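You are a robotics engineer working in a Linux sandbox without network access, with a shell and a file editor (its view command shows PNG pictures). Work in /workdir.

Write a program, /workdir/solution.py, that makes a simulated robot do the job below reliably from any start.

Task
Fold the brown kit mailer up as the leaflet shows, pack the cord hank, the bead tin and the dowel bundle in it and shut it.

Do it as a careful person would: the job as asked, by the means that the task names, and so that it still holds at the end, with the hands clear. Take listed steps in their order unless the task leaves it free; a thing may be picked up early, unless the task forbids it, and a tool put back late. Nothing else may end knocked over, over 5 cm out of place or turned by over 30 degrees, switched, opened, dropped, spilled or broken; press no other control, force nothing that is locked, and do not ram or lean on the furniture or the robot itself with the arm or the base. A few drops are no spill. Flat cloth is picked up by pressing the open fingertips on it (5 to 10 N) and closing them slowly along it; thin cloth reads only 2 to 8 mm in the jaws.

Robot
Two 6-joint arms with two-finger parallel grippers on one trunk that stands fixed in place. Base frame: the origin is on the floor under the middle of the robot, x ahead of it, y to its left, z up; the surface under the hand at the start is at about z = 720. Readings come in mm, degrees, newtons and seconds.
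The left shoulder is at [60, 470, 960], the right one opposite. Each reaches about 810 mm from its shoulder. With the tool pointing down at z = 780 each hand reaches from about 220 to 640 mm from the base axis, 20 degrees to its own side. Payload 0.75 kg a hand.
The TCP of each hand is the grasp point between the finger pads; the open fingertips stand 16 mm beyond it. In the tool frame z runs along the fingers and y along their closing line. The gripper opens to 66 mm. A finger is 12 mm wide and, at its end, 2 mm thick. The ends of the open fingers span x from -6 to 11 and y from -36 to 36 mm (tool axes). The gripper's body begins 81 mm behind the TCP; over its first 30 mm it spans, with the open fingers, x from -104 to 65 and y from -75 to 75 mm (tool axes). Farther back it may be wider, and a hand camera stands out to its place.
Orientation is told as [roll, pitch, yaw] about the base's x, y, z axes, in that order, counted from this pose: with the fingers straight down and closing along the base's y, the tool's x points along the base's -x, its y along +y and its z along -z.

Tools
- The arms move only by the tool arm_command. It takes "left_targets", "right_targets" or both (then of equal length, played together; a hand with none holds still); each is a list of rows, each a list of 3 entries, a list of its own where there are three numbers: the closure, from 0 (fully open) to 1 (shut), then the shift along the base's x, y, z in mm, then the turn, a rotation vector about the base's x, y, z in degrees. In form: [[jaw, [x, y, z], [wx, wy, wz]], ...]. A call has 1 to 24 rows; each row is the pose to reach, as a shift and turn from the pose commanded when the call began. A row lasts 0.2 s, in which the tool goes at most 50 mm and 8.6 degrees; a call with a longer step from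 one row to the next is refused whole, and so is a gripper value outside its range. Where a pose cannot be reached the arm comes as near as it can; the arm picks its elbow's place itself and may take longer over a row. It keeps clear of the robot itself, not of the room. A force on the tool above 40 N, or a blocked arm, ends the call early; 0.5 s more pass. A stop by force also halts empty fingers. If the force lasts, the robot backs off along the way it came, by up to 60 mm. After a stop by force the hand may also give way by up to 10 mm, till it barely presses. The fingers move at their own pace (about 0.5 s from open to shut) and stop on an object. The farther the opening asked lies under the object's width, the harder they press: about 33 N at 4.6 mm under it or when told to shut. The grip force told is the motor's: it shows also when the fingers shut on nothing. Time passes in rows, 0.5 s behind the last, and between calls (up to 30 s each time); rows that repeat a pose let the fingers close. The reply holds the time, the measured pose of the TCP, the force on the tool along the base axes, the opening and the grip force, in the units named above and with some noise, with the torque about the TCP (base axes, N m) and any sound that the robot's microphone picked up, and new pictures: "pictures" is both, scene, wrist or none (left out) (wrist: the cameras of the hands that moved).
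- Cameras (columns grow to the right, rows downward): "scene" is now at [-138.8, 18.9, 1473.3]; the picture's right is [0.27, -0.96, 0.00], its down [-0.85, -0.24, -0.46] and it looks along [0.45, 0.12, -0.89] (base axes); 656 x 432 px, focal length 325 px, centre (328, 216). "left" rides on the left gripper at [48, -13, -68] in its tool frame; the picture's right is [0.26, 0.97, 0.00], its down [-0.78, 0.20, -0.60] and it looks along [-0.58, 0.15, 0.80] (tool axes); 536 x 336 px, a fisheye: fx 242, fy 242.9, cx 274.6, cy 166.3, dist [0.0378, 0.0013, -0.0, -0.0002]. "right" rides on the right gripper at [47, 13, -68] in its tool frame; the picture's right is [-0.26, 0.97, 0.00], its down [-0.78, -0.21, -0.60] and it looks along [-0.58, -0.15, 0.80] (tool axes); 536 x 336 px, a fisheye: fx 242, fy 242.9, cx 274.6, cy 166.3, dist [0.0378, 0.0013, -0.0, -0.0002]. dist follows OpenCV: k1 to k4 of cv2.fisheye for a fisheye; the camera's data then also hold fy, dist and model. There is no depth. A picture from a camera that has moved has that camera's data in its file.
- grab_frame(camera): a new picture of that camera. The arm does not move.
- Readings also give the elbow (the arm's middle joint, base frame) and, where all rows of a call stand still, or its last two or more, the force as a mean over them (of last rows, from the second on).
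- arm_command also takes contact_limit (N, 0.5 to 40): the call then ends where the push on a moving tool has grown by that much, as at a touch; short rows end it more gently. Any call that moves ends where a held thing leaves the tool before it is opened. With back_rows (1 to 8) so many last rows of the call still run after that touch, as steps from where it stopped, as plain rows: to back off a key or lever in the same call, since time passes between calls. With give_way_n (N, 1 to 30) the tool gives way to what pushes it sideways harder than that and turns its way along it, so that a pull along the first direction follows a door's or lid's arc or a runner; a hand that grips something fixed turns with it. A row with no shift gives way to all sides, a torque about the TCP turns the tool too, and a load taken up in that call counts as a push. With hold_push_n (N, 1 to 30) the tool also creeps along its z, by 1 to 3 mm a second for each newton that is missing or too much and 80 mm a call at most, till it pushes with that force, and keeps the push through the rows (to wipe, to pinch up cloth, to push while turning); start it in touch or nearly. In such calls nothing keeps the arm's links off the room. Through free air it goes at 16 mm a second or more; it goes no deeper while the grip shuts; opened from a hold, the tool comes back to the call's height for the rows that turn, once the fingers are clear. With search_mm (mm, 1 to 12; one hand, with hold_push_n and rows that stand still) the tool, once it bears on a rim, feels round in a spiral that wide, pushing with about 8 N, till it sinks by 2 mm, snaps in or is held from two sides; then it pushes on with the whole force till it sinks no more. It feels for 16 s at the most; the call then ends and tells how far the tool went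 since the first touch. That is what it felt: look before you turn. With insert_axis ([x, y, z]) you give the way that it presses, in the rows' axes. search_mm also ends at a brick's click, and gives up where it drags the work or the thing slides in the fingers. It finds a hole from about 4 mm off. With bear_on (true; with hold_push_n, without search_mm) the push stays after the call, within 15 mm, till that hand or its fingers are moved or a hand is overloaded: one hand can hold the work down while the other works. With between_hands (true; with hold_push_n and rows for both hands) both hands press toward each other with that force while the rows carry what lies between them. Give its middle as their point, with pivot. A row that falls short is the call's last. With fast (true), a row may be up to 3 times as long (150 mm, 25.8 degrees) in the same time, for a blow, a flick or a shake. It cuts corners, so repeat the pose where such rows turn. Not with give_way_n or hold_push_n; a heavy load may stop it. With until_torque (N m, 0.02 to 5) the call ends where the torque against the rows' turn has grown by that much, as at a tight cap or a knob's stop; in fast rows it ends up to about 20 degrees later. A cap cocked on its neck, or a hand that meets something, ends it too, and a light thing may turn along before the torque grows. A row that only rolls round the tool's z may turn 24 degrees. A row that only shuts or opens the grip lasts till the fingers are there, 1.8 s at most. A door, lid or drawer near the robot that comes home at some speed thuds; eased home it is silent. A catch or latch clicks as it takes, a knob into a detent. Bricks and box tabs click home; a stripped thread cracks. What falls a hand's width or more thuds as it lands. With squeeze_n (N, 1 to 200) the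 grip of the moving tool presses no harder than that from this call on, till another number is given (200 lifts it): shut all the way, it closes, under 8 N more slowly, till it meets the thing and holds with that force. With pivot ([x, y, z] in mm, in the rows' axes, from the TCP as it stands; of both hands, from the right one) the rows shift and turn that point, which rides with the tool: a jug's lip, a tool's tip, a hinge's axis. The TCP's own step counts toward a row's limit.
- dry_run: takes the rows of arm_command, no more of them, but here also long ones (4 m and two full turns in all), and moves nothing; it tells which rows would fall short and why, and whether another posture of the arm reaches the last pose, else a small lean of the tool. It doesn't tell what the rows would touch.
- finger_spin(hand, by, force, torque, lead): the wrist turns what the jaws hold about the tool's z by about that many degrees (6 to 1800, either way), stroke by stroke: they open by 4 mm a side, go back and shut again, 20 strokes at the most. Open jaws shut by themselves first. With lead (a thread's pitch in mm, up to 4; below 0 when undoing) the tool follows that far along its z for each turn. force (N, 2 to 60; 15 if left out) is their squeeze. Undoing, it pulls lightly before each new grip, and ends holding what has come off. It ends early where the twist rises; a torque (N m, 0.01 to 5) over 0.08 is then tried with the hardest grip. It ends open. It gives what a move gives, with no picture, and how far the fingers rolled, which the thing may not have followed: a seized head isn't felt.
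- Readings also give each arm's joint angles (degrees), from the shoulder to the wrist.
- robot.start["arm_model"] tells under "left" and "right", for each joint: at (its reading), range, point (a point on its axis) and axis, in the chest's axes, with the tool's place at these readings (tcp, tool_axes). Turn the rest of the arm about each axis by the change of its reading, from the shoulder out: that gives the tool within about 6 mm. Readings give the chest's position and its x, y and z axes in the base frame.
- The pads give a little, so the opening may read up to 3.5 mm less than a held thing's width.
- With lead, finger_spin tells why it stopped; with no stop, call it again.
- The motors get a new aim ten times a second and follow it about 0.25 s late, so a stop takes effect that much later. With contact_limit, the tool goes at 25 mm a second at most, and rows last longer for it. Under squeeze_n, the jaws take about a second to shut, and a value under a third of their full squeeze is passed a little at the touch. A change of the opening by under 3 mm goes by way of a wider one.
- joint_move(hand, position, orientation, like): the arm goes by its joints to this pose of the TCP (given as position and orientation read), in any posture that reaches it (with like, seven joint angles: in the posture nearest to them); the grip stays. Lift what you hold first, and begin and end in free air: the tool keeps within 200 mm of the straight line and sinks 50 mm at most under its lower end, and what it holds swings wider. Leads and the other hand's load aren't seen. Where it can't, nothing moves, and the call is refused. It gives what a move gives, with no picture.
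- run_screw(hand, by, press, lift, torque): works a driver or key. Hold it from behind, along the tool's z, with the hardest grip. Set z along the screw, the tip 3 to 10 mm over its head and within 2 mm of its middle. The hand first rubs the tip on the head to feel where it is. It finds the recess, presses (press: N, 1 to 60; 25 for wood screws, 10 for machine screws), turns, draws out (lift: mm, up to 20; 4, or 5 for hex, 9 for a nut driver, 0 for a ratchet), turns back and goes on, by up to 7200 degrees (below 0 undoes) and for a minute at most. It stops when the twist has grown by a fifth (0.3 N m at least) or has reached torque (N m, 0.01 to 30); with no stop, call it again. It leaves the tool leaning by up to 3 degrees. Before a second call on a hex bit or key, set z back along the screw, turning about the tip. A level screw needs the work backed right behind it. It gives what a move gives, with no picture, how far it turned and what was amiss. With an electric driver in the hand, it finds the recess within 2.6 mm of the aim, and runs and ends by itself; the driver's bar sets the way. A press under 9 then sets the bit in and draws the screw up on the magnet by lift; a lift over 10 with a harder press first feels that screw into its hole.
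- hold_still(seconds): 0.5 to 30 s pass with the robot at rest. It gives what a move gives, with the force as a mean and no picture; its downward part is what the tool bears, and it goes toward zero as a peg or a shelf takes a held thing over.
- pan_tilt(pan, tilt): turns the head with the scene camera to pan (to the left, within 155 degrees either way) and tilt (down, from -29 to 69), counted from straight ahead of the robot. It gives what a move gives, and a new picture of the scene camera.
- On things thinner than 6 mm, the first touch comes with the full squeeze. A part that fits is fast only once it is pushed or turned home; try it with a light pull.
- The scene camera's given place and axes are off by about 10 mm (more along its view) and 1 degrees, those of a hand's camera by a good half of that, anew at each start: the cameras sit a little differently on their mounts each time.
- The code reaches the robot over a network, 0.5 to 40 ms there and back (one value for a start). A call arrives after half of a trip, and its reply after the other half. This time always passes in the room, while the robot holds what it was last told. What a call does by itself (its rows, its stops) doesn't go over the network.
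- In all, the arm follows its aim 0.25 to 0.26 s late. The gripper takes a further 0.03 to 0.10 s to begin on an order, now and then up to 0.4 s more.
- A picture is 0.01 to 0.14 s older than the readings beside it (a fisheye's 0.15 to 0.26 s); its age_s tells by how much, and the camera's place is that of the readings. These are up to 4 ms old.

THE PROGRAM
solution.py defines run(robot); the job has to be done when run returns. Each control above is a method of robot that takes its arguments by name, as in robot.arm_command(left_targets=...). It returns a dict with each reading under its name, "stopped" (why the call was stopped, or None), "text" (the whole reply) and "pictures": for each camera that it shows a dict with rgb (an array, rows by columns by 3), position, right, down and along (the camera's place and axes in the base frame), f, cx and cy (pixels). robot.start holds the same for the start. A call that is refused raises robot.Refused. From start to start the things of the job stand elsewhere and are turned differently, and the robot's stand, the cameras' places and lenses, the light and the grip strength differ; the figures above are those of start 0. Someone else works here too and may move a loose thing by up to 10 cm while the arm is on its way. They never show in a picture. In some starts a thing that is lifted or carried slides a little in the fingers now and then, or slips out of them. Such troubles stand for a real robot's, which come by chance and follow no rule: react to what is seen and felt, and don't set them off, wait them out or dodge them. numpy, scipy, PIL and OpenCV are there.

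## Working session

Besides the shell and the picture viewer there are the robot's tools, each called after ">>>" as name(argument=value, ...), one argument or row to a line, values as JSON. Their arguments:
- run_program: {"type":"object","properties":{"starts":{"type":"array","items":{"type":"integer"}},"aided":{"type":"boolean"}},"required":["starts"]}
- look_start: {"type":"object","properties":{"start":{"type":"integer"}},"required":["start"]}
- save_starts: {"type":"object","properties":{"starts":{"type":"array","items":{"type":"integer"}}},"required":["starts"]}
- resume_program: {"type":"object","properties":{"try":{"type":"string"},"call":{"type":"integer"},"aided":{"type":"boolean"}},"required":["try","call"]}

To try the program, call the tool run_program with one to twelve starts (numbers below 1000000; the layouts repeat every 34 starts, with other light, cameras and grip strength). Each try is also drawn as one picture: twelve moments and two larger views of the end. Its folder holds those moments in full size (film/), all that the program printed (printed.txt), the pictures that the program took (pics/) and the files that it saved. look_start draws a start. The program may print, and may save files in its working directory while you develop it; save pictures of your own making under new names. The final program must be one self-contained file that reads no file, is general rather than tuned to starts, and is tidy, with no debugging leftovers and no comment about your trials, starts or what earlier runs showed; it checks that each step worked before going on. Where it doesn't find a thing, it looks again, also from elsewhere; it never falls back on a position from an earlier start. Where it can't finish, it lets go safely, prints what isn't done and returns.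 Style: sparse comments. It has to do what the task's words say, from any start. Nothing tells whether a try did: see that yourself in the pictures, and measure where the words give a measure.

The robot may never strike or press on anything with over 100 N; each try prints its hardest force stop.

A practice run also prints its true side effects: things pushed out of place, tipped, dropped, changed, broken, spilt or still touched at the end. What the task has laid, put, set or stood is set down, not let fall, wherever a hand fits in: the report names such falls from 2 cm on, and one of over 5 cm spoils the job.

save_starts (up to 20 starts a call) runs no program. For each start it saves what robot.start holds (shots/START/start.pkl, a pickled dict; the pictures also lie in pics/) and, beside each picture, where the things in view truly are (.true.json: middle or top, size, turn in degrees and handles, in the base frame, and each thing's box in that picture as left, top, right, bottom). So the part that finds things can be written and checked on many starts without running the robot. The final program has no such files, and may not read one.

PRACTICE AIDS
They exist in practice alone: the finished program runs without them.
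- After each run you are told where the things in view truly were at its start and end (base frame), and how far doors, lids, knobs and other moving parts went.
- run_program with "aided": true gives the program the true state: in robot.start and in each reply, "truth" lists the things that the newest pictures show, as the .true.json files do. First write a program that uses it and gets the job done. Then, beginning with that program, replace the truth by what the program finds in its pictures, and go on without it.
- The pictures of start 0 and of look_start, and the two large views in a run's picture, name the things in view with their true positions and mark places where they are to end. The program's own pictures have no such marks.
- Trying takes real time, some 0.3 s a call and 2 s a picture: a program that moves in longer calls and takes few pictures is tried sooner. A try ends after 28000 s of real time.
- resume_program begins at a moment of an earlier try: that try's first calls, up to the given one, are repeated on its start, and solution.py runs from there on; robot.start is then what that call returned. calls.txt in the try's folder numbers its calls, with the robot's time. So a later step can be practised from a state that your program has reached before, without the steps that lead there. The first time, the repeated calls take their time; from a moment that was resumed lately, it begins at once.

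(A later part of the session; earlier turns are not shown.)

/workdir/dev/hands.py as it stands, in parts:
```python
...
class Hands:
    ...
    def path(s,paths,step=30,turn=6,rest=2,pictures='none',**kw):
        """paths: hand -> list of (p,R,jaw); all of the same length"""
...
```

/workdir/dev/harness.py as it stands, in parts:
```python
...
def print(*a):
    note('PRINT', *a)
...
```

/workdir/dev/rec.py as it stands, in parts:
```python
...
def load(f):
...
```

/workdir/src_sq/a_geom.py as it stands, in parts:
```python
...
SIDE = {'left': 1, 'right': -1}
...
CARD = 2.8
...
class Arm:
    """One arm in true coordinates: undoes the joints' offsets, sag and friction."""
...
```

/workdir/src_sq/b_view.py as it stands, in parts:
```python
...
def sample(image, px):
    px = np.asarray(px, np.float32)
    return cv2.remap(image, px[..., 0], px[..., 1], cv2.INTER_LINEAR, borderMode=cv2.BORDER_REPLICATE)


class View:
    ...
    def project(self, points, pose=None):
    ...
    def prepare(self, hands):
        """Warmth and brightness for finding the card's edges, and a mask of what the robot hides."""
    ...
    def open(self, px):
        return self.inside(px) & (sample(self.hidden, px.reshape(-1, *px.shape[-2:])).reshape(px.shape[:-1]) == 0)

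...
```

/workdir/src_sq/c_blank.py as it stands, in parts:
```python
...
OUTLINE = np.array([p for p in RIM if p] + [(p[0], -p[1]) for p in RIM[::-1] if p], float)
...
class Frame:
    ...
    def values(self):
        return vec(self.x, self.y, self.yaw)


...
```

View /workdir/tmp/m.png

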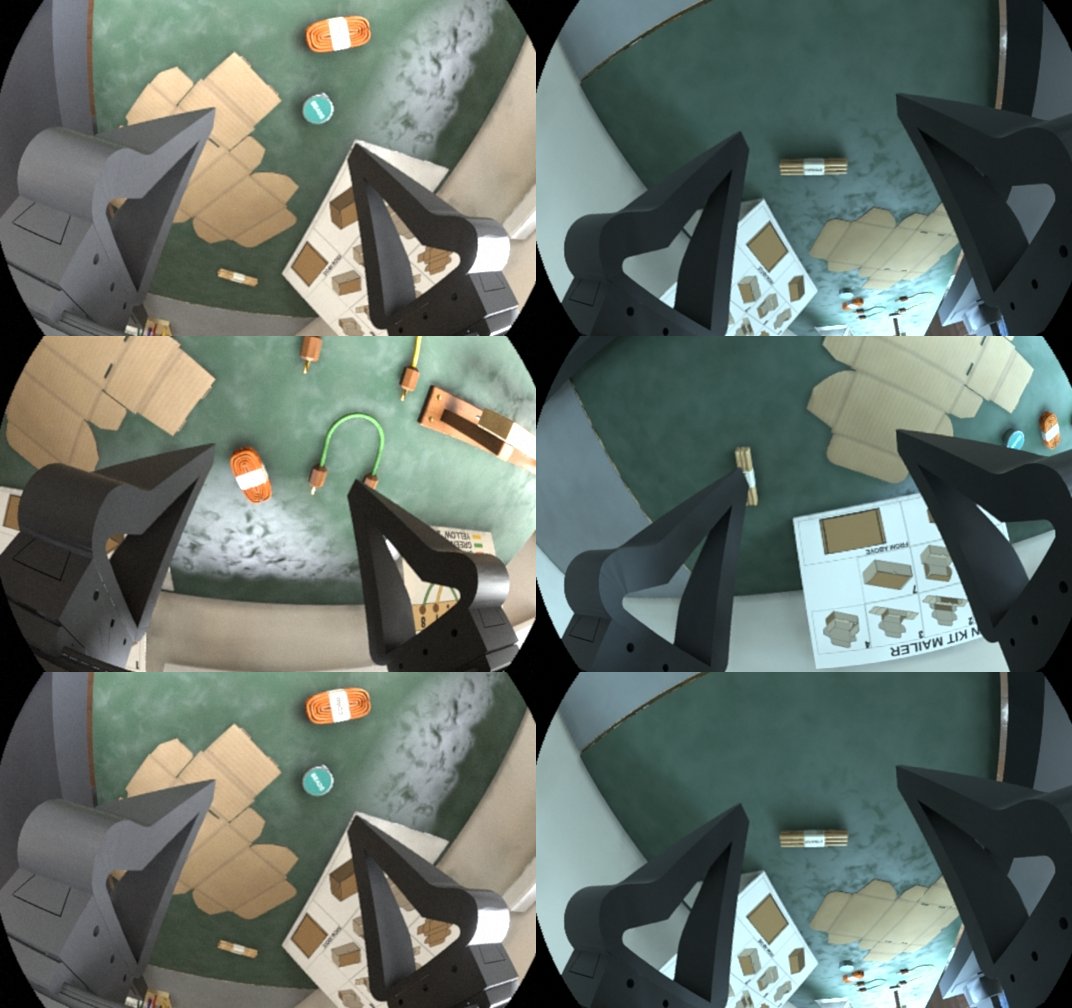

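```bash
cd /workdir; cat src/c_blank.py; ls runs/*/survey_0*.pkl | wc -l; ls shots | wc -l; nproc
```

```text
# ---------------------------------------------------------------- the flat blank
# Box frame: origin under the base's middle, x toward the lid, y to the left.

RIM = [(269, 0), (269, 58), (266, 69), (259, 76), (250, 79), (217.5, 79), (217.5, 83.5), (211, 83.5), (192, 132),
       (159, 132), (135, 116), (122, 105), (116, 94), None, (109, 92), (108, 114), (93, 139), (61, 139), None,
       (55, 141), (55, 151), (51, 151), (48, 213), (40, 213), None, (15, 213), (0, 213), (-15, 213), None, (-40, 213),
       (-48, 213), (-51, 151), (-55, 151), (-55, 141), None, (-61, 139), (-93, 139), (-108, 114), (-109, 92),
       (-111, 88), (-111, 20)]
SLOTS = [(39, 85), (17, 85), (17, 89), (39, 89), None, (-17, 85), (-39, 85), (-39, 89), (-17, 89)]
OUTLINE = np.array([p for p in RIM if p] + [(p[0], -p[1]) for p in RIM[::-1] if p], float)


def rim_points(line, spacing=5.):
    points, normals = [], []
    for a, b in zip(line, line[1:]):
        if a and b and np.hypot(b[0] - a[0], b[1] - a[1]) > 6:
            a, b = vec(*a), vec(*b)
            t, n = unit(b - a), max(1, int(np.linalg.norm(b - a) / spacing))
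            for f in (np.arange(n) + .5) / n:
                p = a + 1.5 * t + (b - a - 3 * t) * f
                points += [(p[0], p[1], CARD), (p[0], -p[1], CARD)]
                normals += [(t[1], -t[0], 0), (t[1], t[0], 0)]
    return np.array(points), np.array(normals)


BLANK = rim_points(RIM + [None] + SLOTS)


class Frame:
    def __init__(self, x, y, yaw):
        self.x, self.y, self.yaw = x, y, yaw
        self.origin, self.R = vec(x, y, TABLE), rz(yaw)

    def __call__(self, *p):
        return self.origin + np.asarray(p[0] if len(p) == 1 else p, float) @ self.R.T

    def local(self, p):
        return (p - self.origin) @ self.R

    def values(self):
        return vec(self.x, self.y, self.yaw)


def search_blank(view, near, reach, yaws, scales=(1.,), cell=4.):
    """The place where the blank's shape best covers what looks like card."""
    span = int(300 / cell)
    grid = np.arange(-span - int(reach / cell), span + int(reach / cell) + 1) * cell
    seen = card_map(*view.plan(near[0] + grid, near[1] + grid, TABLE + CARD))
    best = (-np.inf,)
    for yaw in yaws:
        for scale in scales:
            shape = np.zeros((2 * span + 1,) * 2, np.uint8)
            corners = (OUTLINE @ rz(yaw)[:2, :2].T * scale / cell + span)[:, ::-1]
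            cv2.fillPoly(shape, [np.int32(corners * 16)], 1, shift=4)
            band = cv2.dilate(shape, np.ones((13, 13))) - cv2.erode(shape, np.ones((13, 13)))
            weight = np.float32(band * (2. * shape - 1) + .25 * shape)
            score = cv2.matchTemplate(seen, weight, cv2.TM_CCORR) / np.abs(weight).sum()
            i, j = np.unravel_index(score.argmax(), score.shape)
            if score[i, j] > best[0]:
                best = score[i, j], Frame(near[0] + grid[i + span], near[1] + grid[j + span], yaw), scale
    return best


def blank_edges(view, frame, pose, reach):
    """Points of the blank's rim, the pixels where they are found and the normals there."""
    points, out = frame(BLANK[0]), BLANK[1] @ frame.R.T
    points[:, 2] -= CARD / 2 * (((pose[0] - points) * out).sum(1) > 0)
    px, n = view.across(points, np.cross(out, UP), out, pose)
    s, tint, _ = steps(view.brown, px, n, reach)
    _, fall, level = steps(view.red, px, n, reach)
    off, at = peaks(s, tint if reach > 3 else np.where(tint > 2, fall, 0))
    ok = view.inside(px) & (tint[at] > 5) & (level[at] - fall[at] > .3 * level[at])
    return frame.local(points[ok]), (px + off[:, None] * n)[ok], n[ok]


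def edge_misses(view, frame, pose, edges):
    return ((view.project(frame(edges[0]), pose) - edges[1]) * edges[2]).sum(1)


def fit_camera(view, frame, pose, reaches=(18, 12, 8, 5, 3, 3)):
    """Moves the camera till the blank fits its picture; gives the pose and the edges that fit."""
    def moved(x):
        return pose[0] + x[3:], turn(x[:3]) @ pose[1]
    x = np.zeros(6)
    for reach in reaches:
        edges = blank_edges(view, frame, moved(x), reach)
        x = least_squares(lambda x: np.r_[edge_misses(view, frame, moved(x), edges) * 6 / reach, x[:3] / 4, x[3:] / 15],
                          x, loss='cauchy', max_nfev=12).x
    good = np.abs(edge_misses(view, frame, moved(x), edges)) < 1.2
    return moved(x), tuple(e[good] for e in edges), good.mean() if len(good) else 0.


def match_blank(view, frame):
    """Where a hand's camera stands in the box frame, or None."""
    _, found, scale = search_blank(view, frame.origin, 88, frame.yaw + np.arange(-12, 13, 3), (.9, .95, 1, 1.05, 1.1))
    back = frame.R @ found.R.T
    guess = frame.origin + back @ (view.p - found.origin) / scale, back @ view.R
    fits = [fit_camera(view, frame, pose) for pose in (guess, (view.p, view.R))]
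    (p, R), edges, share = max(fits, key=lambda f: len(f[1][0]))
    return (frame.local(p), frame.R.T @ R) if len(edges[0]) > 70 and share > .65 else None


# ---------------------------------------------------------------- calibration

def finger_edges(gap):
    """Outline of the fingertips in the tool frame: points, directions, outward directions."""
    lines = [((7.3, -.4, 15.6), (-.2, -.4, 15.6), (0, 0, 1), 5), ((-1.9, -.2, 13.6), (-13.4, 2.7, -20), (-1, 0, 0), 10),
             ((8.7, 1.8, 13.6), (14.3, 10.2, -10), (1, 0, 0), 10)]
    rows = []
    for s in (1, -1):
        for a, b, out, count in lines:
            a, b = (vec(p[0], s * (gap / 2 + p[1]), p[2]) for p in (a, b))
            rows += [(a + (b - a) * f, unit(b - a), out) for f in np.linspace(0, 1, count)]
    return tuple(np.array(column, float) for column in zip(*rows))


def match_fingers(views):
    """The fingertips' edges in pictures taken with the same opening."""
    view = views[0]
    image = np.mean([np.log(v.rgb.mean(-1) + 8) for v in views], 0)
    points, along, out = finger_edges(view.gap)
    p, R = view.seat
    px, n = view.across(points, along, out, view.seat)
    grid = np.arange(-15, 15.1, 1.25)
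    shifts = np.stack(np.meshgrid(grid, grid, grid), -1).reshape(-1, 3)
    px = view.project(points[None] - shifts[:, None], view.seat)
    x = shifts[np.minimum(sample(image, px + 2.5 * n) - sample(image, px - 2.5 * n), .7).sum(1).argmax()]
    for reach in (5, 3, 3):
        px, n = view.across(points, along, out, (p + x, R))
        s, fall, _ = steps(np.exp(image), px, n, reach)
        off, at = peaks(s, -fall)
        ok = fall[at] < -8
        edges = points[ok], (px + off[:, None] * n)[ok], n[ok]
        x = least_squares(lambda x: ((view.project(edges[0], (p + x, R)) - edges[1]) * edges[2]).sum(1), x, loss='cauchy').x
    return view, edges, x


def solve_calibration(hands, frame, matches, fingers, touches=()):
    """Joint offsets, camera mounts and the blank's place, from all pictures and touches at once."""
    spread = np.r_[np.tile(np.r_[1.5, 1, 1, 3, 2, 3, [.7] * 3, [6] * 3], 2), 30, 30, 5]
    start = np.r_[np.zeros(24), frame.values()]
    part = {'left': slice(0, 12), 'right': slice(12, 24)}
    marks = np.array([(x, y, z) for x in (-40, 40) for y in (-40, 40) for z in (0, 120)], float)

    def misses(x):
        box, out = Frame(*x[24:]), []
        for view, (p, R) in matches:
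            mine = x[part[view.arm.name]]
            told_p, told_R = view.placed(mine[:6], mine[6:])
            out.append((box.local(told_p + marks @ told_R.T) - p - marks @ R.T).ravel())
        return np.array(out)

    def residual(x):
        out = [misses(x).ravel() / 1.7, (x - start) / spread]
        for view, edges, _ in fingers:
            pose = view.seated(x[part[view.arm.name]][6:])
            out.append(((view.project(edges[0], pose) - edges[1]) * edges[2]).sum(1) / 1.5)
        for hand, q in touches:
            p, R = forward(hand, q + x[part[hand]][:6])
            out.append(np.repeat((p + R @ TIP)[2] - TABLE - CARD + .5, 10) / 1.5)
        return np.concatenate(out)

    x = start.copy()
    for view, _, shift in fingers:
        x[part[view.arm.name]][9:] = shift
    x = least_squares(residual, x, x_scale=spread, loss='soft_l1').x
    for h in SIDE:
        hands[h].offset, hands[h].mount = x[part[h]][:6], x[part[h]][6:]
    return Frame(*x[24:]), np.sqrt((misses(x) ** 2).mean(1))
141
54
2
```

```bash
cd /workdir; cat src/a_geom.py
```

```text
"""Folds a roll-end mailer, packs three things in it and shuts it. Lengths in mm, angles in degrees."""
import re
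from collections import namedtuple
from contextlib import suppress

import cv2
import numpy as np
from scipy.optimize import least_squares
from scipy.spatial import cKDTree
from scipy.spatial.transform import Rotation

SIDE = {'left': 1, 'right': -1}
OTHER = {'left': 'right', 'right': 'left'}
DOWN = np.diag([-1., 1., -1.])
UP = np.array([0., 0., 1.])
TABLE = 720.
CARD = 2.8


class Trouble(Exception):
    pass


class OutOfReach(Trouble):
    pass


# ---------------------------------------------------------------- geometry

def vec(*a):
    return np.array(a, float)


def unit(v):
    v = np.asarray(v, float)
    return v / np.linalg.norm(v, axis=-1, keepdims=True)


def turn(w):
    return cv2.Rodrigues(np.radians(np.asarray(w, float)))[0]


def turn_of(R):
    return Rotation.from_matrix(R).as_rotvec(degrees=True)


def rx(a):
    return turn([a, 0, 0])


def ry(a):
    return turn([0, a, 0])


def rz(a):
    return turn([0, 0, a])


def sin(a):
    return np.sin(np.radians(a))


def cos(a):
    return np.cos(np.radians(a))


def atan2(y, x):
    return np.degrees(np.arctan2(y, x))


def wrap(a, period=360):
    return (a + period / 2) % period - period / 2


# ---------------------------------------------------------------- arms

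JOINT_LOW = vec(-175, -104, 2, -175, 8, -175)
JOINT_HIGH = vec(175, 70, 178, 175, 126, 175)
STIFFNESS = vec(1., 4.6, 4., .9, 3., .2)  # N m per degree
TIP = vec(3.5, 0, 15.6)

# A waypoint: the point between the fingertips, the tool's axes, the opening and a force to exert there.
Way = namedtuple('Way', 'p R jaw push', defaults=(None, np.zeros(3)))


def shoulder(hand):
    return vec(60, 470 * SIDE[hand], 960)


def forward(hand, q):
    s = SIDE[hand]
    R = rz(-s * q[0]) @ ry(q[1])
    p = shoulder(hand) + R @ vec(60, 0, 300)
    R = R @ ry(q[2])
    p = p + 300 * R[:, 2]
    R = R @ rz(-s * q[3]) @ ry(q[4]) @ rz(-s * q[5])
    return p + 200 * R[:, 2], R


def inverse(hand, p, R):
    s = SIDE[hand]
    w = p - 200 * R[:, 2] - shoulder(hand)
    upper, flat, d = np.hypot(60, 300), np.hypot(w[0], w[1]), np.linalg.norm(w)
    heading, rise = atan2(w[1], w[0]), atan2(flat, w[2])
    q1 = rise - np.degrees(np.arccos(min(1, (upper ** 2 + d * d - 9e4) / (2 * upper * d)))) - 11.31
    fore = rise + np.degrees(np.arccos(min(1, (9e4 + d * d - upper ** 2) / (600 * d))))
    M = (rz(heading) @ ry(fore)).T @ R
    return vec(-s * heading, q1, fore - q1, -s * atan2(M[1, 2], M[0, 2]),
               np.degrees(np.arccos(np.clip(M[2, 2], -1, 1))), -s * atan2(M[2, 1], -M[2, 0]))


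def slack(q):
    """How far the joints sag under the arm's weight, and how far friction holds them back."""
    elbow = sin(q[1] + q[2])
    load = .6 * sin(q[1] + 11) + .4 * elbow
    return vec(0, 1.55 * load, .15 + .23 * elbow, 0, 0, 0), vec(.12, .24 + .78 * load, .28 + .13 * elbow, .17, .16, .2)


def read_pose(reply, hand):
    R = Rotation.from_euler('xyz', reply[hand + '_orientation'], degrees=True).as_matrix() @ DOWN
    return np.array(reply[hand + '_position'], float), R


def camera_pose(picture):
    axes = np.array([picture['right'], picture['down'], picture['along']], float).T
    return np.array(picture['position'], float), Rotation.from_matrix(axes).as_matrix()


def subdivide(last, waypoints, step, swing):
    """Rows of waypoints, one for each hand, no longer than step and swing."""
    rows = []
    for points in waypoints:
        points = [b._replace(jaw=a.jaw) if b.jaw is None else b for a, b in zip(last, points)]
        legs = [(a, b, turn_of(b.R @ a.R.T)) for a, b in zip(last, points)]
        n = int(np.ceil(max(max(np.linalg.norm(b.p - a.p) / step, np.linalg.norm(w) / swing, 1) for a, b, w in legs) - 1e-3))
        rows += [[Way(a.p + (b.p - a.p) * f, turn(w * f) @ a.R, a.jaw + (b.jaw - a.jaw) * f, a.push + (b.push - a.push) * f)
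                  for a, b, w in legs] for f in np.arange(1, n + 1) / n]
        last = points
    return rows


class Arm:
    """One arm in true coordinates: undoes the joints' offsets, sag and friction."""

    def __init__(self, name, reply):
        self.name, self.side = name, SIDE[name]
        self.offset, self.mount = np.zeros(6), np.zeros(6)
        self.take(reply)
        self.start_afresh()
        self.jaw = self.gap
        (p, R), (camera_p, camera_R) = read_pose(reply, name), camera_pose(reply['pictures'][name])
        self.seat = R.T @ (camera_p - p), R.T @ camera_R

    def take(self, reply):
        self.q = inverse(self.name, *read_pose(reply, self.name))
        self.gap = float(reply[self.name + '_finger_gap'])
        self.force = np.array(reply.get(self.name + '_mean force', reply[self.name + '_contact_force']), float)

    def at_ease(self):
        """The command that holds the arm where it is."""
        return forward(self.name, self.q - slack(self.q)[0])

    def start_afresh(self):
        self.sent, self.aim, self.strained = self.at_ease(), self.q.copy(), self.q.copy()
        self.lead, self.drift, self.push = np.zeros(6), np.zeros(3), np.zeros(3)

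    def pose(self, q=None):
        """The point between the fingertips and the tool's axes."""
        p, R = forward(self.name, (self.q if q is None else q) + self.offset)
        return p + R @ TIP, R

    def joints(self, tip, R):
        return inverse(self.name, tip - R @ TIP, R) - self.offset

    def margin(self, tip, R):
        q = self.joints(tip, R)
        return min((q - JOINT_LOW).min(), (JOINT_HIGH - q).min())

    def jacobian(self, q):
        tip = self.pose(q)[0]
        return np.array([self.pose(q + step)[0] - tip for step in np.eye(6) * .01]) * 100

    def command(self, q, push):
        strained = q + (np.degrees(self.jacobian(q) @ push / 1000) / STIFFNESS if push.any() else 0)
        self.lead = np.clip(self.lead + (strained - self.strained) / .12, -1, 1)
        self.aim, self.strained, self.push = q, strained, push
        sag, friction = slack(q)
        p, R = forward(self.name, strained - sag + friction * self.lead)
        return p + self.drift, R

    def miss(self):
        return self.pose(self.aim)[0] - self.pose()[0]

    def here(self):
        return Way(*self.pose(self.aim), self.jaw, self.push)

    def sweep(self, ways):
        """Joint by joint from pose to pose, so that the wrist unwinds the way that its range allows."""
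        stops, path = [self.aim] + [self.joints(w.p, w.R) for w in ways], []
        for a, b, way in zip(stops, stops[1:], ways):
            n = int((np.abs(b - a) / (5, 5, 5, 7.5, 7.5, 7.5)).max()) + 1
            path += [Way(*self.pose(a + (b - a) * f), way.jaw) for f in np.arange(1, n + 1) / n]
        return path


class Hands:
    def __init__(self, robot):
        self.robot, self.reply, self.heard, self.carrying = robot, robot.start, '', None
        self.arms = {h: Arm(h, robot.start) for h in SIDE}

    def __getitem__(self, hand):
        return self.arms[hand]

    def take(self, reply):
        self.reply = reply
        self.heard += ' '.join(line for line in reply['text'].split('\n') if line.startswith('heard'))
        for arm in self.arms.values():
            arm.take(reply)
        return reply

    def move(self, paths, step=38., swing=7., rest=0, free=0., pictures='none', **options):
        """paths: hand -> waypoints, as many for each hand. free: nothing is touched; this share of the miss is learnt."""
        arms = [self[h] for h in paths]
        dense = subdivide([a.here() for a in arms], zip(*paths.values()), step, swing)
        dense += [dense[-1]] * rest
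        for i, arm in enumerate(arms):
            if min(arm.margin(*points[i][:2]) for points in dense) < min(0, arm.margin(*arm.here()[:2]) - 1):
                raise OutOfReach("a place is out of the %s hand's reach" % arm.name)
        rows = [[Way(*a.command(a.joints(w.p, w.R), w.push), w.jaw) for a, w in zip(arms, points)] for points in dense]
        self.send(arms, subdivide([Way(*a.sent, a.jaw) for a in arms], rows, 49.5, 8.5), pictures, options)
        for arm in arms if free else ():
            arm.drift = arm.drift + free * np.clip(arm.miss(), -5, 5)

    def send(self, arms, rows, pictures, options):
        while rows:
            size = int(np.ceil(len(rows) / np.ceil(len(rows) / 24)))
            part = list(zip(*rows[:size]))
            targets = {a.name + '_targets': [[float(np.clip(1 - jaw / 66, 0, 1)), (p - a.sent[0]).tolist(),
                                              turn_of(R @ a.sent[1].T).tolist()] for p, R, jaw, _ in mine]
                       for a, mine in zip(arms, part)}
            reply = self.take(self.robot.arm_command(**targets, pictures='none' if rows[size:] else pictures, **options))
            for arm, mine in zip(arms, part):
                arm.sent, arm.jaw = mine[-1][:2], mine[-1][2]
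            stop = reply['stopped'] or ''
            if 'left the tool' in stop and not self.carrying:
                # A flap slid off the fingers. The stop has eased both hands, so both take up their aims again.
                idle = [a for a in self.arms.values() if a not in arms]
                rows = rows[int(re.search(r'row (\d+)', stop)[1]):] or rows[-1:]
                rows, arms = [row + [Way(*a.sent, a.jaw) for a in idle] for row in rows], arms + idle
                for arm in arms:
                    arm.sent = arm.at_ease()
                rows = subdivide([Way(*a.sent, w.jaw) for a, w in zip(arms, rows[0])], rows, 49.5, 8.5)
            elif stop or 'out of reach' in reply['text']:
                for arm in self.arms.values() if stop else arms:
                    arm.start_afresh()
                raise Trouble(stop or 'an arm fell short')
            else:
                rows = rows[size:]

    def go(self, hand, *waypoints, **options):
        self.move({hand: waypoints}, **options)

    def reach(self, hand, *waypoints):
        """Through free air, and on till the hand has come to rest on its aim."""
        self.go(hand, *waypoints, step=25, free=.7)
        arm = self[hand]
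        for _ in range(2):
            if np.linalg.norm(arm.miss()) > 2.5:
                arm.strained = arm.joints(arm.pose()[0], arm.here().R)
                self.go(hand, arm.here(), free=.4)

    def wait(self, seconds):
        self.take(self.robot.hold_still(seconds=seconds))

    def look(self, camera):
        return View(self.robot.grab_frame(camera=camera)['pictures'][camera], self.arms.get(camera))
```

```bash
cd /workdir; cat > tmp/cast.py <<'E'
exec(open('/workdir/dev/rec.py').read())
import os
seen={}
for d in sorted(glob.glob('/workdir/runs/*_start*')):
    fs=sorted(glob.glob(d+'/survey_0[0-3]*.pkl'))
    if fs and int(d.split('/')[-1][:3])>=60: seen[d.split('start')[1]]=fs[0]
print(len(seen))
g=np.array([(x,y,CARD) for x in range(-100,260,8) for y in range(-200,201,8)],float)
inside=np.array([cv2.pointPolygonTest(np.float32(OUTLINE),(float(p[0]),float(p[1])),True)>10 for p in g]); g=g[inside]
out={}
for s,f in seen.items():
    try: r=load(f)
    except Exception as e: print(s,'ERR',e); continue
    box=Frame(*r['box']); row={}
    for v in r['views']:
        px=v.project(box(g)); ok=v.open(px)
        if ok.sum()<100: continue
        c=np.log(sample(v.rgb,px[ok][None])[0]+6)
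        row.setdefault(v.arm.name if v.arm else 'scene',[]).append(np.r_[np.median(c[:,0]-c[:,1]),np.median(c[:,2]-c[:,1]),np.median(c[:,1])])
    out[s]=row
    print(s.ljust(5),' | '.join(k[0]+' '+' ; '.join('%.2f %.2f %.1f'%tuple(a) for a in row.get(k,[])[:2]) for k in ('left','right','scene')))
pickle.dump(out,open('/workdir/tmp/cast.pkl','wb'))
for k in ('left','right','scene'):
    A=np.array([np.median(o[k],0) for o in out.values() if k in o]); print(k,len(A)); print(np.percentile(A,[0,5,25,50,75,95,100],axis=0).round(2).T.tolist())
E
python3 tmp/cast.py
```

```text
90
15    l 0.10 -0.24 4.7 ; 0.10 -0.24 4.8 | r 0.14 -0.28 5.0 ; 0.14 -0.29 4.9 | s 0.12 -0.24 4.8
30    l 0.11 -0.17 5.1 ; 0.11 -0.18 5.2 | r 0.11 -0.17 5.1 ; 0.12 -0.17 5.1 | s 0.09 -0.16 5.1
23    l 0.09 -0.18 5.2 ; 0.09 -0.18 5.2 | r 0.12 -0.18 5.2 ; 0.12 -0.18 5.2 | s 0.11 -0.21 5.2
7     l 0.12 -0.23 5.4 ; 0.12 -0.23 5.4 | r 0.10 -0.22 5.3 ; 0.07 -0.21 5.3 | s 0.08 -0.21 5.1
0     l 0.10 -0.24 4.8 ; 0.11 -0.24 4.9 | r 0.15 -0.29 5.1 ; 0.15 -0.30 5.0 | s 0.13 -0.28 4.9
11    l 0.15 -0.25 5.0 ; 0.15 -0.25 4.9 | r 0.10 -0.22 5.0 ; 0.10 -0.22 5.0 | s 0.13 -0.23 4.9
32    l 0.13 -0.25 5.3 ; 0.13 -0.25 5.3 | r -0.00 -0.19 5.5 ; -0.01 -0.16 5.6 | s 0.20 -0.30 5.1
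4     l 0.09 -0.19 5.3 ; 0.09 -0.18 5.3 | r 0.06 -0.24 5.5 ; 0.03 -0.24 5.5 | s 0.11 -0.19 5.2
9     l 0.17 -0.30 5.1 ; 0.17 -0.31 5.1 | r 0.10 -0.25 5.3 ; 0.10 -0.26 5.2 | s 0.15 -0.30 5.0
1     l 0.13 -0.24 5.0 ; 0.13 -0.24 5.0 | r 0.12 -0.21 5.3 ; 0.11 -0.20 5.3 | s 0.12 -0.24 5.1 ; 0.12 -0.24 5.1
10    l 0.09 -0.23 5.0 ; 0.10 -0.24 4.9 | r 0.09 -0.21 5.0 ; 0.10 -0.21 5.1 | s 0.12 -0.22 4.8 ; 0.12 -0.22 4.8
12    l 0.17 -0.32 4.7 ; 0.16 -0.31 4.8 | r 0.14 -0.28 5.0 ; 0.12 -0.26 4.9 | s 0.14 -0.28 4.9 ; 0.14 -0.28 4.8
2     l 0.11 -0.24 4.9 ; 0.11 -0.25 4.9 | r 0.14 -0.26 5.1 ; 0.12 -0.24 4.9 | s 0.14 -0.26 4.8 ; 0.14 -0.26 4.8
3     l 0.08 -0.20 5.1 ; 0.08 -0.20 5.1 | r 0.09 -0.18 5.4 ; 0.02 -0.16 5.5 | s 0.11 -0.18 5.2 ; 0.11 -0.18 5.1
5     l 0.10 -0.24 5.1 ; 0.10 -0.25 5.1 | r 0.13 -0.23 5.1 ; 0.13 -0.22 5.1 | s 0.15 -0.28 4.9 ; 0.15 -0.28 4.9
6     l 0.11 -0.22 5.0 ; 0.11 -0.22 5.0 | r 0.22 -0.28 5.2 ; 0.21 -0.28 5.3 | s 0.13 -0.24 5.0 ; 0.13 -0.24 5.0
8     l 0.14 -0.27 4.7 ; 0.14 -0.27 4.7 | r 0.18 -0.27 4.9 ; 0.20 -0.28 4.9 | s 0.18 -0.28 4.6 ; 0.18 -0.28 4.6
13    l 0.09 -0.18 5.2 ; 0.09 -0.19 5.2 | r 0.09 -0.19 5.2 ; 0.09 -0.18 5.3 | s 0.15 -0.22 5.0 ; 0.15 -0.22 5.0
14    l 0.17 -0.27 4.7 ; 0.17 -0.28 4.7 | r 0.13 -0.26 4.8 ; 0.12 -0.26 4.8 | s 0.11 -0.25 4.7 ; 0.11 -0.25 4.7
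16    l 0.21 -0.31 4.7 ; 0.21 -0.30 4.8 | r 0.23 -0.32 4.9 ; 0.24 -0.32 5.0 | s 0.17 -0.25 4.5 ; 0.17 -0.25 4.5
17    l 0.13 -0.21 5.1 ; 0.13 -0.22 5.0 | r 0.09 -0.16 5.3 ; 0.06 -0.15 5.4 | s 0.11 -0.19 5.3 ; 0.11 -0.19 5.3
18    l 0.15 -0.30 4.9 ; 0.14 -0.30 4.9 | r 0.12 -0.24 5.2 ; 0.12 -0.23 5.2 | s 0.16 -0.28 5.0 ; 0.15 -0.28 5.0
19    l 0.18 -0.29 4.9 ; 0.18 -0.30 4.9 | r 0.15 -0.30 4.9 ; 0.14 -0.29 5.0 | s 0.20 -0.32 4.7 ; 0.20 -0.32 4.7
20    l 0.20 -0.30 5.0 ; 0.21 -0.30 4.8 | r 0.16 -0.30 4.7 ; 0.16 -0.29 4.8 | s 0.15 -0.28 4.8 ; 0.15 -0.28 4.8
21    l 0.15 -0.26 4.9 ; 0.16 -0.25 4.9 | r 0.10 -0.22 4.9 ; 0.09 -0.22 4.9 | s 0.15 -0.25 4.8 ; 0.15 -0.25 4.8
22    l 0.08 -0.18 5.2 ; 0.08 -0.18 5.2 | r 0.11 -0.20 5.2 ; 0.07 -0.19 5.5 | s 0.11 -0.20 5.1 ; 0.11 -0.20 5.1
24    l 0.11 -0.27 5.2 ; 0.11 -0.27 5.1 | r 0.13 -0.26 5.2 ; 0.13 -0.25 5.3 | s 0.13 -0.27 5.1 ; 0.13 -0.27 5.1
25    l 0.12 -0.23 4.8 ; 0.12 -0.24 4.8 | r 0.14 -0.24 4.9 ; 0.13 -0.24 5.0 | s 0.15 -0.24 4.7 ; 0.15 -0.24 4.7
26    l 0.14 -0.29 4.6 ; 0.14 -0.30 4.5 | r 0.13 -0.28 4.8 ; 0.11 -0.27 4.9 | s 0.16 -0.30 4.7 ; 0.16 -0.30 4.7
27    l 0.13 -0.32 4.9 ; 0.13 -0.32 4.9 | r 0.17 -0.32 5.0 ; 0.16 -0.31 5.1 | s 0.17 -0.30 4.8 ; 0.17 -0.30 4.8
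28    l 0.14 -0.25 5.0 ; 0.14 -0.25 5.0 | r 0.15 -0.24 5.2 ; 0.14 -0.23 5.2 | s 0.10 -0.24 5.0 ; 0.10 -0.24 5.0
29    l 0.14 -0.29 4.5 ; 0.14 -0.29 4.8 | r 0.21 -0.32 4.8 ; 0.21 -0.31 4.8 | s 0.14 -0.28 4.8 ; 0.14 -0.28 4.9
31    l 0.12 -0.26 5.0 ; 0.12 -0.26 5.0 | r 0.10 -0.24 5.2 ; 0.06 -0.23 5.5 | s 0.14 -0.25 5.2 ; 0.14 -0.25 5.2
33    l 0.13 -0.23 5.2 ; 0.13 -0.24 5.1 | r 0.14 -0.22 5.4 ; 0.02 -0.16 5.5 | s 0.14 -0.23 5.3 ; 0.14 -0.23 5.3
34    l 0.12 -0.21 4.9 ; 0.13 -0.22 4.8 | r 0.18 -0.25 4.9 ; 0.17 -0.24 4.9 | s 0.17 -0.26 5.0 ; 0.17 -0.26 5.0
35    l 0.15 -0.23 4.7 ; 0.14 -0.23 4.7 | r 0.13 -0.21 5.0 ; 0.13 -0.21 5.1 | s 0.12 -0.21 4.6 ; 0.12 -0.21 4.6
38    l 0.12 -0.30 4.7 ; 0.11 -0.31 4.9 | r 0.17 -0.32 4.9 ; 0.17 -0.32 4.9 | s 0.15 -0.32 4.8 ; 0.15 -0.32 4.8
41    l 0.19 -0.30 4.8 ; 0.19 -0.30 4.8 | r 0.17 -0.29 5.1 ; 0.17 -0.28 5.1 | s 0.17 -0.28 4.8 ; 0.17 -0.28 4.8
43    l 0.13 -0.25 5.3 ; 0.14 -0.25 5.2 | r 0.11 -0.24 5.4 ; 0.11 -0.24 5.3 | s 0.12 -0.28 5.1 ; 0.12 -0.28 5.1
45    l 0.12 -0.19 5.4 ; 0.12 -0.20 5.3 | r 0.12 -0.20 5.2 ; 0.08 -0.18 5.4 | s 0.10 -0.18 5.1 ; 0.10 -0.18 5.1
47    l 0.15 -0.28 5.0 ; 0.15 -0.28 4.9 | r 0.16 -0.27 5.0 ; 0.16 -0.27 5.0 | s 0.23 -0.33 4.8 ; 0.22 -0.33 4.8
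48    l 0.11 -0.23 5.0 ; 0.11 -0.23 5.0 | r 0.16 -0.25 5.2 ; 0.16 -0.25 5.1 | s 0.13 -0.25 4.9 ; 0.13 -0.25 4.9
49    l 0.17 -0.31 4.6 ; 0.19 -0.33 4.6 | r 0.21 -0.33 4.7 ; 0.21 -0.33 4.7 | s 0.23 -0.34 4.4 ; 0.23 -0.34 4.4
57    l 0.15 -0.29 5.1 ; 0.15 -0.30 4.9 | r 0.14 -0.29 5.1 ; 0.13 -0.28 5.1 | s 0.14 -0.29 4.9 ; 0.14 -0.29 4.9
64    l 0.11 -0.15 5.4 ; 0.11 -0.15 5.2 | r 0.08 -0.15 5.3 ; 0.06 -0.14 5.4 | s 0.11 -0.18 5.3 ; 0.11 -0.18 5.3
66    l 0.16 -0.30 4.9 ; 0.16 -0.30 4.8 | r 0.16 -0.31 4.7 ; 0.16 -0.30 4.8 | s 0.18 -0.33 4.7 ; 0.18 -0.33 4.7
190   l 0.14 -0.26 4.7 ; 0.13 -0.25 4.9 | r 0.12 -0.26 4.9 ; 0.12 -0.26 4.9 | s 0.15 -0.25 5.1 ; 0.15 -0.26 5.1
201   l 0.08 -0.16 5.3 ; 0.08 -0.16 5.4 | r 0.09 -0.17 5.3 ; 0.03 -0.11 5.4 | s 0.09 -0.16 5.3 ; 0.09 -0.16 5.3
203   l 0.11 -0.19 5.3 ; 0.11 -0.19 5.1 | r 0.13 -0.22 5.2 | s 0.11 -0.18 5.3 ; 0.11 -0.18 5.3
206   l 0.17 -0.23 5.1 ; 0.17 -0.23 5.0 | r 0.15 -0.26 5.3 ; 0.16 -0.26 5.2 | s 0.11 -0.19 5.1 ; 0.11 -0.19 5.1
207   l 0.12 -0.28 5.0 ; 0.12 -0.29 5.0 | r 0.18 -0.29 5.1 ; 0.17 -0.29 5.2 | s 0.16 -0.31 5.0 ; 0.16 -0.32 5.0
209   l 0.17 -0.25 5.0 ; 0.17 -0.25 4.9 | r 0.15 -0.25 5.1 ; 0.15 -0.24 5.2 | s 0.13 -0.28 5.0 ; 0.13 -0.28 5.0
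210   l 0.11 -0.22 5.0 ; 0.11 -0.21 5.0 | r 0.10 -0.21 5.1 ; 0.10 -0.21 5.2 | s 0.12 -0.25 5.1 ; 0.12 -0.25 5.1
212   l 0.15 -0.30 4.6 ; 0.15 -0.30 4.6 | r 0.18 -0.32 4.7 ; 0.18 -0.32 4.7 | s 0.22 -0.40 4.7 ; 0.22 -0.40 4.7
214   l 0.14 -0.26 4.9 ; 0.14 -0.26 4.8 | r 0.16 -0.27 4.7 ; 0.15 -0.27 4.7 | s 0.13 -0.27 4.7 ; 0.13 -0.27 4.7
216   l 0.13 -0.20 5.2 ; 0.13 -0.21 5.1 | r 0.17 -0.23 5.1 ; 0.13 -0.22 5.4 | s 0.16 -0.25 5.0 ; 0.16 -0.25 5.0
322   l 0.13 -0.20 5.2 ; 0.13 -0.19 5.2 | r 0.13 -0.20 5.1 ; 0.13 -0.19 5.4 | s 0.10 -0.19 5.0 ; 0.10 -0.19 5.0
323   l 0.10 -0.18 5.1 ; 0.10 -0.19 5.1 | r 0.11 -0.19 5.3 ; 0.10 -0.18 5.4 | s 0.12 -0.20 5.2 ; 0.12 -0.20 5.2
324   l 0.15 -0.26 4.8 ; 0.14 -0.26 5.0 | r 0.14 -0.25 5.1 ; 0.14 -0.25 5.1 | s 0.16 -0.26 5.0 ; 0.16 -0.26 5.0
325   l 0.11 -0.25 5.1 ; 0.11 -0.25 5.1 | r 0.15 -0.30 5.0 ; 0.14 -0.28 5.2 | s 0.13 -0.26 5.1 ; 0.13 -0.26 5.1
327   l 0.15 -0.31 5.1 ; 0.15 -0.30 5.2 | r 0.16 -0.28 5.1 ; 0.15 -0.26 5.4 | s 0.12 -0.27 4.9 ; 0.12 -0.27 4.9
328   l 0.13 -0.19 5.3 ; 0.13 -0.19 5.2 | r 0.11 -0.22 5.2 ; 0.08 -0.21 5.4 | s 0.16 -0.22 5.4 ; 0.16 -0.22 5.4
330   l 0.14 -0.21 4.7 ; 0.15 -0.21 4.8 | r 0.15 -0.29 4.8 ; 0.15 -0.29 4.9 | s 0.15 -0.30 4.7 ; 0.15 -0.30 4.7
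331   l 0.16 -0.28 4.5 ; 0.16 -0.28 4.7 | r 0.15 -0.29 4.9 ; 0.15 -0.29 4.8 | s 0.15 -0.27 4.7 ; 0.15 -0.27 4.7
332   l 0.11 -0.27 4.9 ; 0.13 -0.28 4.7 | r 0.15 -0.25 4.7 ; 0.13 -0.23 5.0 | s 0.17 -0.26 4.6 ; 0.17 -0.26 4.6
333   l 0.07 -0.17 5.2 ; 0.07 -0.17 5.1 | r 0.06 -0.16 5.5 ; -0.00 -0.00 5.6 | s 0.05 -0.16 5.3 ; 0.06 -0.16 5.2
334   l 0.14 -0.25 4.8 ; 0.14 -0.25 4.7 | r 0.20 -0.31 5.1 ; 0.20 -0.30 5.3 | s 0.19 -0.28 4.9 ; 0.19 -0.28 4.9
335   l 0.11 -0.23 5.1 ; 0.11 -0.24 5.1 | r 0.13 -0.23 5.3 ; 0.12 -0.22 5.3 | s 0.14 -0.26 5.1 ; 0.14 -0.26 5.1
341   l 0.17 -0.31 4.8 ; 0.16 -0.31 4.9 | r 0.15 -0.31 5.0 ; 0.15 -0.31 4.9 | s 0.14 -0.25 4.7 ; 0.14 -0.25 4.7
344   l 0.12 -0.28 5.1 ; 0.13 -0.28 4.9 | r 0.16 -0.32 5.1 ; 0.16 -0.32 5.1 | s 0.16 -0.32 5.1 ; 0.16 -0.32 5.1
347   l 0.08 -0.17 5.2 ; 0.08 -0.18 5.1 | r 0.10 -0.18 5.4 ; 0.10 -0.18 5.2 | s 0.13 -0.22 5.1 ; 0.13 -0.22 5.1
351   l 0.05 -0.15 5.2 ; 0.05 -0.15 5.2 | r 0.09 -0.17 5.3 ; 0.05 -0.14 5.5 | s 0.12 -0.20 5.2 ; 0.12 -0.20 5.2
354   l 0.14 -0.30 5.0 ; 0.14 -0.30 5.0 | r 0.13 -0.27 5.1 ; 0.12 -0.25 5.2 | s 0.10 -0.26 5.0 ; 0.10 -0.26 5.0
357   l 0.11 -0.18 5.2 ; 0.11 -0.18 5.2 | r 0.13 -0.21 5.1 ; 0.13 -0.20 5.3 | s 0.09 -0.19 5.1 ; 0.09 -0.19 5.1
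363   l 0.12 -0.26 5.0 ; 0.13 -0.26 5.0 | r 0.17 -0.29 4.9 ; 0.16 -0.28 5.0 | s 0.13 -0.29 5.0 ; 0.13 -0.29 5.0
369   l 0.16 -0.26 4.6 ; 0.17 -0.26 4.6 | r 0.17 -0.28 4.8 ; 0.16 -0.27 4.9 | s 0.20 -0.29 4.6 ; 0.21 -0.29 4.7
2045  l 0.18 -0.29 4.8 ; 0.19 -0.30 4.6 | r 0.15 -0.27 5.1 ; 0.14 -0.26 5.2 | s 0.17 -0.27 4.9 ; 0.17 -0.27 4.9
2047  l 0.04 -0.15 5.2 ; 0.04 -0.15 5.1 | r 0.06 -0.16 5.1 ; 0.06 -0.15 5.2 | s 0.08 -0.17 5.0 ; 0.08 -0.17 5.0
2048  l 0.15 -0.26 4.8 ; 0.14 -0.26 4.9 | r 0.13 -0.29 4.9 ; 0.13 -0.29 5.0 | s 0.18 -0.32 5.0 ; 0.18 -0.32 5.0
2057  l 0.17 -0.31 5.1 ; 0.18 -0.31 5.1 | r 0.12 -0.27 5.2 ; 0.11 -0.26 5.4 | s 0.15 -0.29 5.0 ; 0.15 -0.29 5.0
3079  l 0.16 -0.29 4.8 ; 0.17 -0.29 4.8 | r 0.12 -0.27 4.9 ; 0.11 -0.26 4.9 | s 0.11 -0.24 4.9 ; 0.11 -0.24 4.9
3080  l 0.12 -0.19 5.1 ; 0.12 -0.19 5.2 | r 0.12 -0.20 5.0 ; 0.12 -0.20 5.0 | s 0.09 -0.20 5.1 ; 0.09 -0.20 5.1
3082  l 0.17 -0.26 4.9 ; 0.18 -0.27 4.8 | r 0.12 -0.24 4.9 ; 0.11 -0.22 4.9 | s 0.10 -0.20 4.7 ; 0.10 -0.19 4.7
3083  l 0.08 -0.22 5.1 ; 0.09 -0.23 5.1 | r 0.12 -0.25 5.1 ; 0.11 -0.22 5.3 | s 0.12 -0.26 5.1 ; 0.12 -0.26 5.1
3085  l 0.04 -0.19 5.1 ; 0.05 -0.19 5.0 | r 0.14 -0.25 4.9 ; 0.14 -0.25 4.9 | s 0.14 -0.22 4.9 ; 0.14 -0.22 4.9
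3086  l 0.14 -0.29 5.3 ; 0.14 -0.30 5.2 | r 0.17 -0.32 5.0 ; 0.17 -0.31 5.1 | s 0.16 -0.31 5.0 ; 0.16 -0.31 5.0
3089  l 0.11 -0.21 5.0 ; 0.11 -0.21 5.0 | r 0.09 -0.19 5.0 ; 0.09 -0.19 5.0 | s 0.10 -0.22 5.0 ; 0.10 -0.22 5.0
3090  l 0.15 -0.26 5.1 ; 0.16 -0.27 5.0 | r -0.04 -0.16 5.1 ; -0.06 -0.13 5.3 | s 0.16 -0.29 5.0 ; 0.16 -0.29 5.0
3091  l 0.09 -0.20 5.0 ; 0.10 -0.21 4.9 | r 0.08 -0.16 5.3 ; 0.08 -0.15 5.4 | s 0.10 -0.18 4.9 ; 0.10 -0.18 4.9
3093  l 0.11 -0.20 5.2 ; 0.11 -0.21 5.1 | r 0.08 -0.15 5.2 ; 0.07 -0.14 5.4 | s 0.13 -0.20 5.2 ; 0.13 -0.20 5.2
left 90
[[0.04, 0.08, 0.11, 0.13, 0.15, 0.18, 0.21], [-0.32, -0.31, -0.28, -0.25, -0.21, -0.17, -0.15], [4.58, 4.64, 4.83, 4.99, 5.14, 5.27, 5.37]]
right 90
[[-0.05, 0.06, 0.1, 0.13, 0.15, 0.2, 0.24], [-0.33, -0.32, -0.28, -0.24, -0.2, -0.15, -0.14], [4.7, 4.77, 4.95, 5.11, 5.29, 5.43, 5.49]]
scene 90
[[0.06, 0.09, 0.11, 0.13, 0.16, 0.2, 0.23], [-0.4, -0.32, -0.28, -0.25, -0.21, -0.18, -0.16], [4.45, 4.64, 4.82, 4.98, 5.08, 5.27, 5.38]]
```

```bash
cd /workdir; cat runs/100_start3090/pics/003_right.json | head -40; head -30 runs/100_start3090/calls.txt | cut -c1-150; cat > tmp/cast2.py <<'E'
exec(open('/workdir/dev/rec.py').read())
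import os,json
seen={}
for d in sorted(glob.glob('/workdir/runs/*_start*')):
    fs=sorted(glob.glob(d+'/survey_0[0-3]*.pkl'))
    if fs and int(d.split('/')[-1][:3])>=60 and os.path.exists(d+'/pics'): seen[d.split('start')[1]]=fs[0]
g=np.array([(x,y,CARD) for x in range(-80,200,8) for y in range(-70,71,8)]+[(x,s*y,CARD) for x in range(-30,31,8) for y in range(80,180,8) for s in (1,-1)],float)
out={}
for s,f in seen.items():
    r=pickle.load(open(f,'rb')); box=Frame(*r['box']); d=os.path.dirname(f); row={}
    for h in SIDE:
        arm=Arm.__new__(Arm); arm.__dict__.update(r['hands'][h]); arm.offset=np.zeros(6); arm.mount=np.zeros(6); arm.gap=66.
        C=[]
        for p in sorted(glob.glob(d+'/pics/0*_%s.png'%h))[1:8]:
            if int(p.split('/')[-1][:3])>r['n']-5: continue
            j=json.load(open(p[:-3]+'json')); j['rgb']=cv2.imread(p)[...,::-1]
            v=View(j,arm).prepare(None); px=v.project(box(g)); ok=v.open(px)
            if ok.sum()>50: C.append(np.log(sample(v.rgb,px[ok][None])[0]+6))
        row[h]=C
    out[s]=row
    print(s.ljust(5),' | '.join(h[0]+' '+' '.join('%3d/%3d'%(100*np.median(c[:,0]-c[:,1]),100*np.median(c[:,2]-c[:,1])) for c in row[h]) for h in SIDE))
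pickle.dump(out,open('/workdir/tmp/cast2.pkl','wb'))
E
python3 tmp/cast2.py 2>&1 | tail -32
```

```text
{"position": [220.4, 75.0, 952.7], "right": [0.6825, 0.5891, 0.4326], "down": [0.5122, -0.8078, 0.292], "along": [0.5215, 0.0223, -0.8529], "f": 242.0, "cx": 274.6, "cy": 166.3, "fy": 242.9, "dist": [0.0378, 0.0013, -0.0, -0.0002], "model": "fisheye", "age_s": 0.225}1 2.2 s arm_command
2 3.3 s pan_tilt
3 7.5 s arm_command
4 12.1 s arm_command
5 16.3 s arm_command
6 20.3 s arm_command
7 25.8 s arm_command
8 30.8 s arm_command
9 33.0 s arm_command
10 37.3 s arm_command
11 41.1 s arm_command
12 43.6 s arm_command
13 48.2 s arm_command
14 49.0 s arm_command
15 50.3 s arm_command
16 51.0 s arm_command
17 51.7 s arm_command
18 53.4 s arm_command
19 56.9 s arm_command
20 56.9 s grab_frame
21 60.7 s arm_command
22 60.8 s grab_frame
23 65.5 s arm_command
24 65.5 s grab_frame
25 71.7 s arm_command
26 71.7 s grab_frame
27 78.5 s arm_command
28 78.5 s grab_frame
29 93.2 s arm_command
30 98.8 s arm_command
324   l  13/-23  13/-24  13/-24  13/-25  13/-23  13/-23  13/-23 | r  13/-25  13/-24  13/-23  13/-23  13/-26  13/-24  13/-25
325   l  10/-24  10/-23  10/-24  10/-25  10/-24  10/-23  10/-23 | r  14/-29  15/-29  14/-28  14/-29  14/-29  15/-30  14/-28
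327   l  14/-31  14/-29  14/-30  14/-31  14/-28  14/-30  14/-30 | r  15/-26  15/-27  15/-26  15/-27  14/-26  15/-27  15/-26
328   l  13/-19  13/-18  13/-19  13/-19  12/-18  13/-18  13/-18 | r  11/-22  11/-22  11/-22  11/-22  11/-22  11/-22
330   l  14/-21  14/-21  15/-21  15/-21  15/-21  14/-21  14/-21 | r  15/-28  14/-28  15/-28  15/-28  16/-28  15/-28  14/-28
331   l  16/-28  16/-28  16/-28  16/-28  16/-28  16/-27  16/-28 | r  15/-28  15/-28  15/-28  15/-28  15/-28  15/-28  16/-28
332   l  12/-27  12/-27  12/-27  12/-28  12/-28  12/-27  12/-27 | r  13/-24  14/-23  14/-24  14/-24  14/-24  14/-24  14/-24
333   l   7/-16   7/-16   7/-17   7/-17   6/-16   7/-16   7/-16 | r   1/-14   5/-15   0/-11   0/ -8   2/-15   0/-11
334   l  12/-24  12/-24  12/-24  12/-24  12/-24  11/-23  12/-24 | r  19/-30  19/-30  19/-29  18/-29  19/-30  19/-30  19/-30
335   l  11/-25  11/-25  11/-25  12/-26  11/-25  11/-25  11/-25 | r  13/-24  13/-23  13/-23  13/-24  13/-23  13/-25  13/-23
341   l  15/-31  15/-31  15/-31  16/-31  17/-30  15/-30  15/-31 | r  15/-32  15/-31  14/-31  15/-31  15/-31  15/-31  15/-31
344   l  12/-27  12/-28  12/-28  12/-28  13/-27  12/-28  12/-28 | r  16/-32  16/-32  16/-32  16/-33  16/-31  16/-32  16/-32
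347   l   8/-17   8/-17   8/-17   8/-17   8/-16   8/-16 | r   9/-18   9/-17   9/-18   9/-18   9/-18   9/-18   9/-18
351   l   5/-14   4/-14   5/-14   5/-14   4/-14   5/-14   4/-14 | r   8/-16   8/-16   8/-16   9/-16   9/-16   9/-17   8/-16
354   l  13/-29  13/-29  13/-29  13/-29  14/-28  13/-28  13/-29 | r  12/-26  12/-26  12/-26  12/-26  13/-26  12/-27  12/-26
357   l  10/-17  10/-17  10/-17  10/-17  10/-17  10/-17  10/-17 | r  12/-20  12/-20  12/-20  12/-20  12/-20  12/-20  12/-20
363   l  11/-25  11/-25  11/-25  11/-25  11/-25  11/-25  11/-25 | r  16/-27  16/-27  15/-27  16/-27  16/-27  16/-28  15/-27
369   l  16/-25  16/-26  16/-26  17/-26  17/-26  16/-25  16/-26 | r  16/-27  18/-27  16/-27  17/-27  18/-28  17/-27  16/-27
2045  l  17/-29  18/-29  17/-29  18/-29  19/-29  17/-29  17/-29 | r  14/-26  13/-25  14/-25  14/-26  14/-26  14/-26  14/-26
2047  l   3/-14   3/-14   3/-14   3/-14   3/-14   3/-14 | r   5/-15   5/-15   5/-15   5/-15   5/-14   5/-15   5/-15
2048  l  14/-25  13/-25  14/-26  14/-26  13/-25  13/-25  14/-25 | r  12/-28  12/-27  12/-28  12/-29  12/-28  12/-29  12/-28
2057  l  17/-29  16/-29  17/-29  17/-31  16/-29  16/-29  17/-30 | r  11/-25  10/-25  10/-25  10/-25  11/-25  11/-25  11/-25
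3079  l  16/-27  15/-27  15/-28  16/-28  16/-28  15/-27  15/-27 | r  11/-26  12/-26  11/-25  11/-26  12/-26  11/-26  11/-26
3080  l  12/-19  12/-19  12/-19  12/-19  12/-19  12/-19 | r  11/-20  11/-20  11/-19  11/-20  12/-21  11/-20  11/-20
3082  l  17/-25  17/-25  17/-25  18/-26  18/-25  17/-24  17/-25 | r  11/-23  11/-23  11/-22  11/-23  11/-23  11/-23
3083  l   8/-22   8/-21   8/-22   8/-23   8/-22   8/-21   8/-21 | r  11/-23  11/-23  11/-23  11/-23  11/-23  12/-24  11/-23
3085  l   3/-17   4/-18   4/-18   4/-18   3/-18   3/-18   4/-19 | r  13/-24  13/-23  13/-24  13/-24  13/-24  13/-25  13/-24
3086  l  14/-29  14/-29  14/-29  14/-30  13/-29  13/-29  13/-29 | r  16/-31  16/-31  17/-31  17/-32  17/-31  17/-32  16/-31
3089  l  11/-22  11/-22  11/-22  11/-23  11/-22  11/-21  11/-21 | r   8/-19   8/-20   8/-19   8/-19   8/-19   8/-19   8/-18
3090  l  14/-24  14/-24  15/-25  15/-25  14/-25  14/-24  14/-24 | r  -5/-14  -4/-16  -5/-14  -5/-14  -4/-15  -5/-14  -5/-13
3091  l   8/-19   8/-19   9/-20   9/-20   8/-19   8/-19   8/-20 | r   7/-15   7/-15   7/-15   8/-15   8/-15   8/-16   7/-15
3093  l  10/-20  10/-20  10/-20  10/-20  10/-19  10/-20  10/-20 | r   7/-14   7/-14   7/-14   7/-14   8/-14   7/-14
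```

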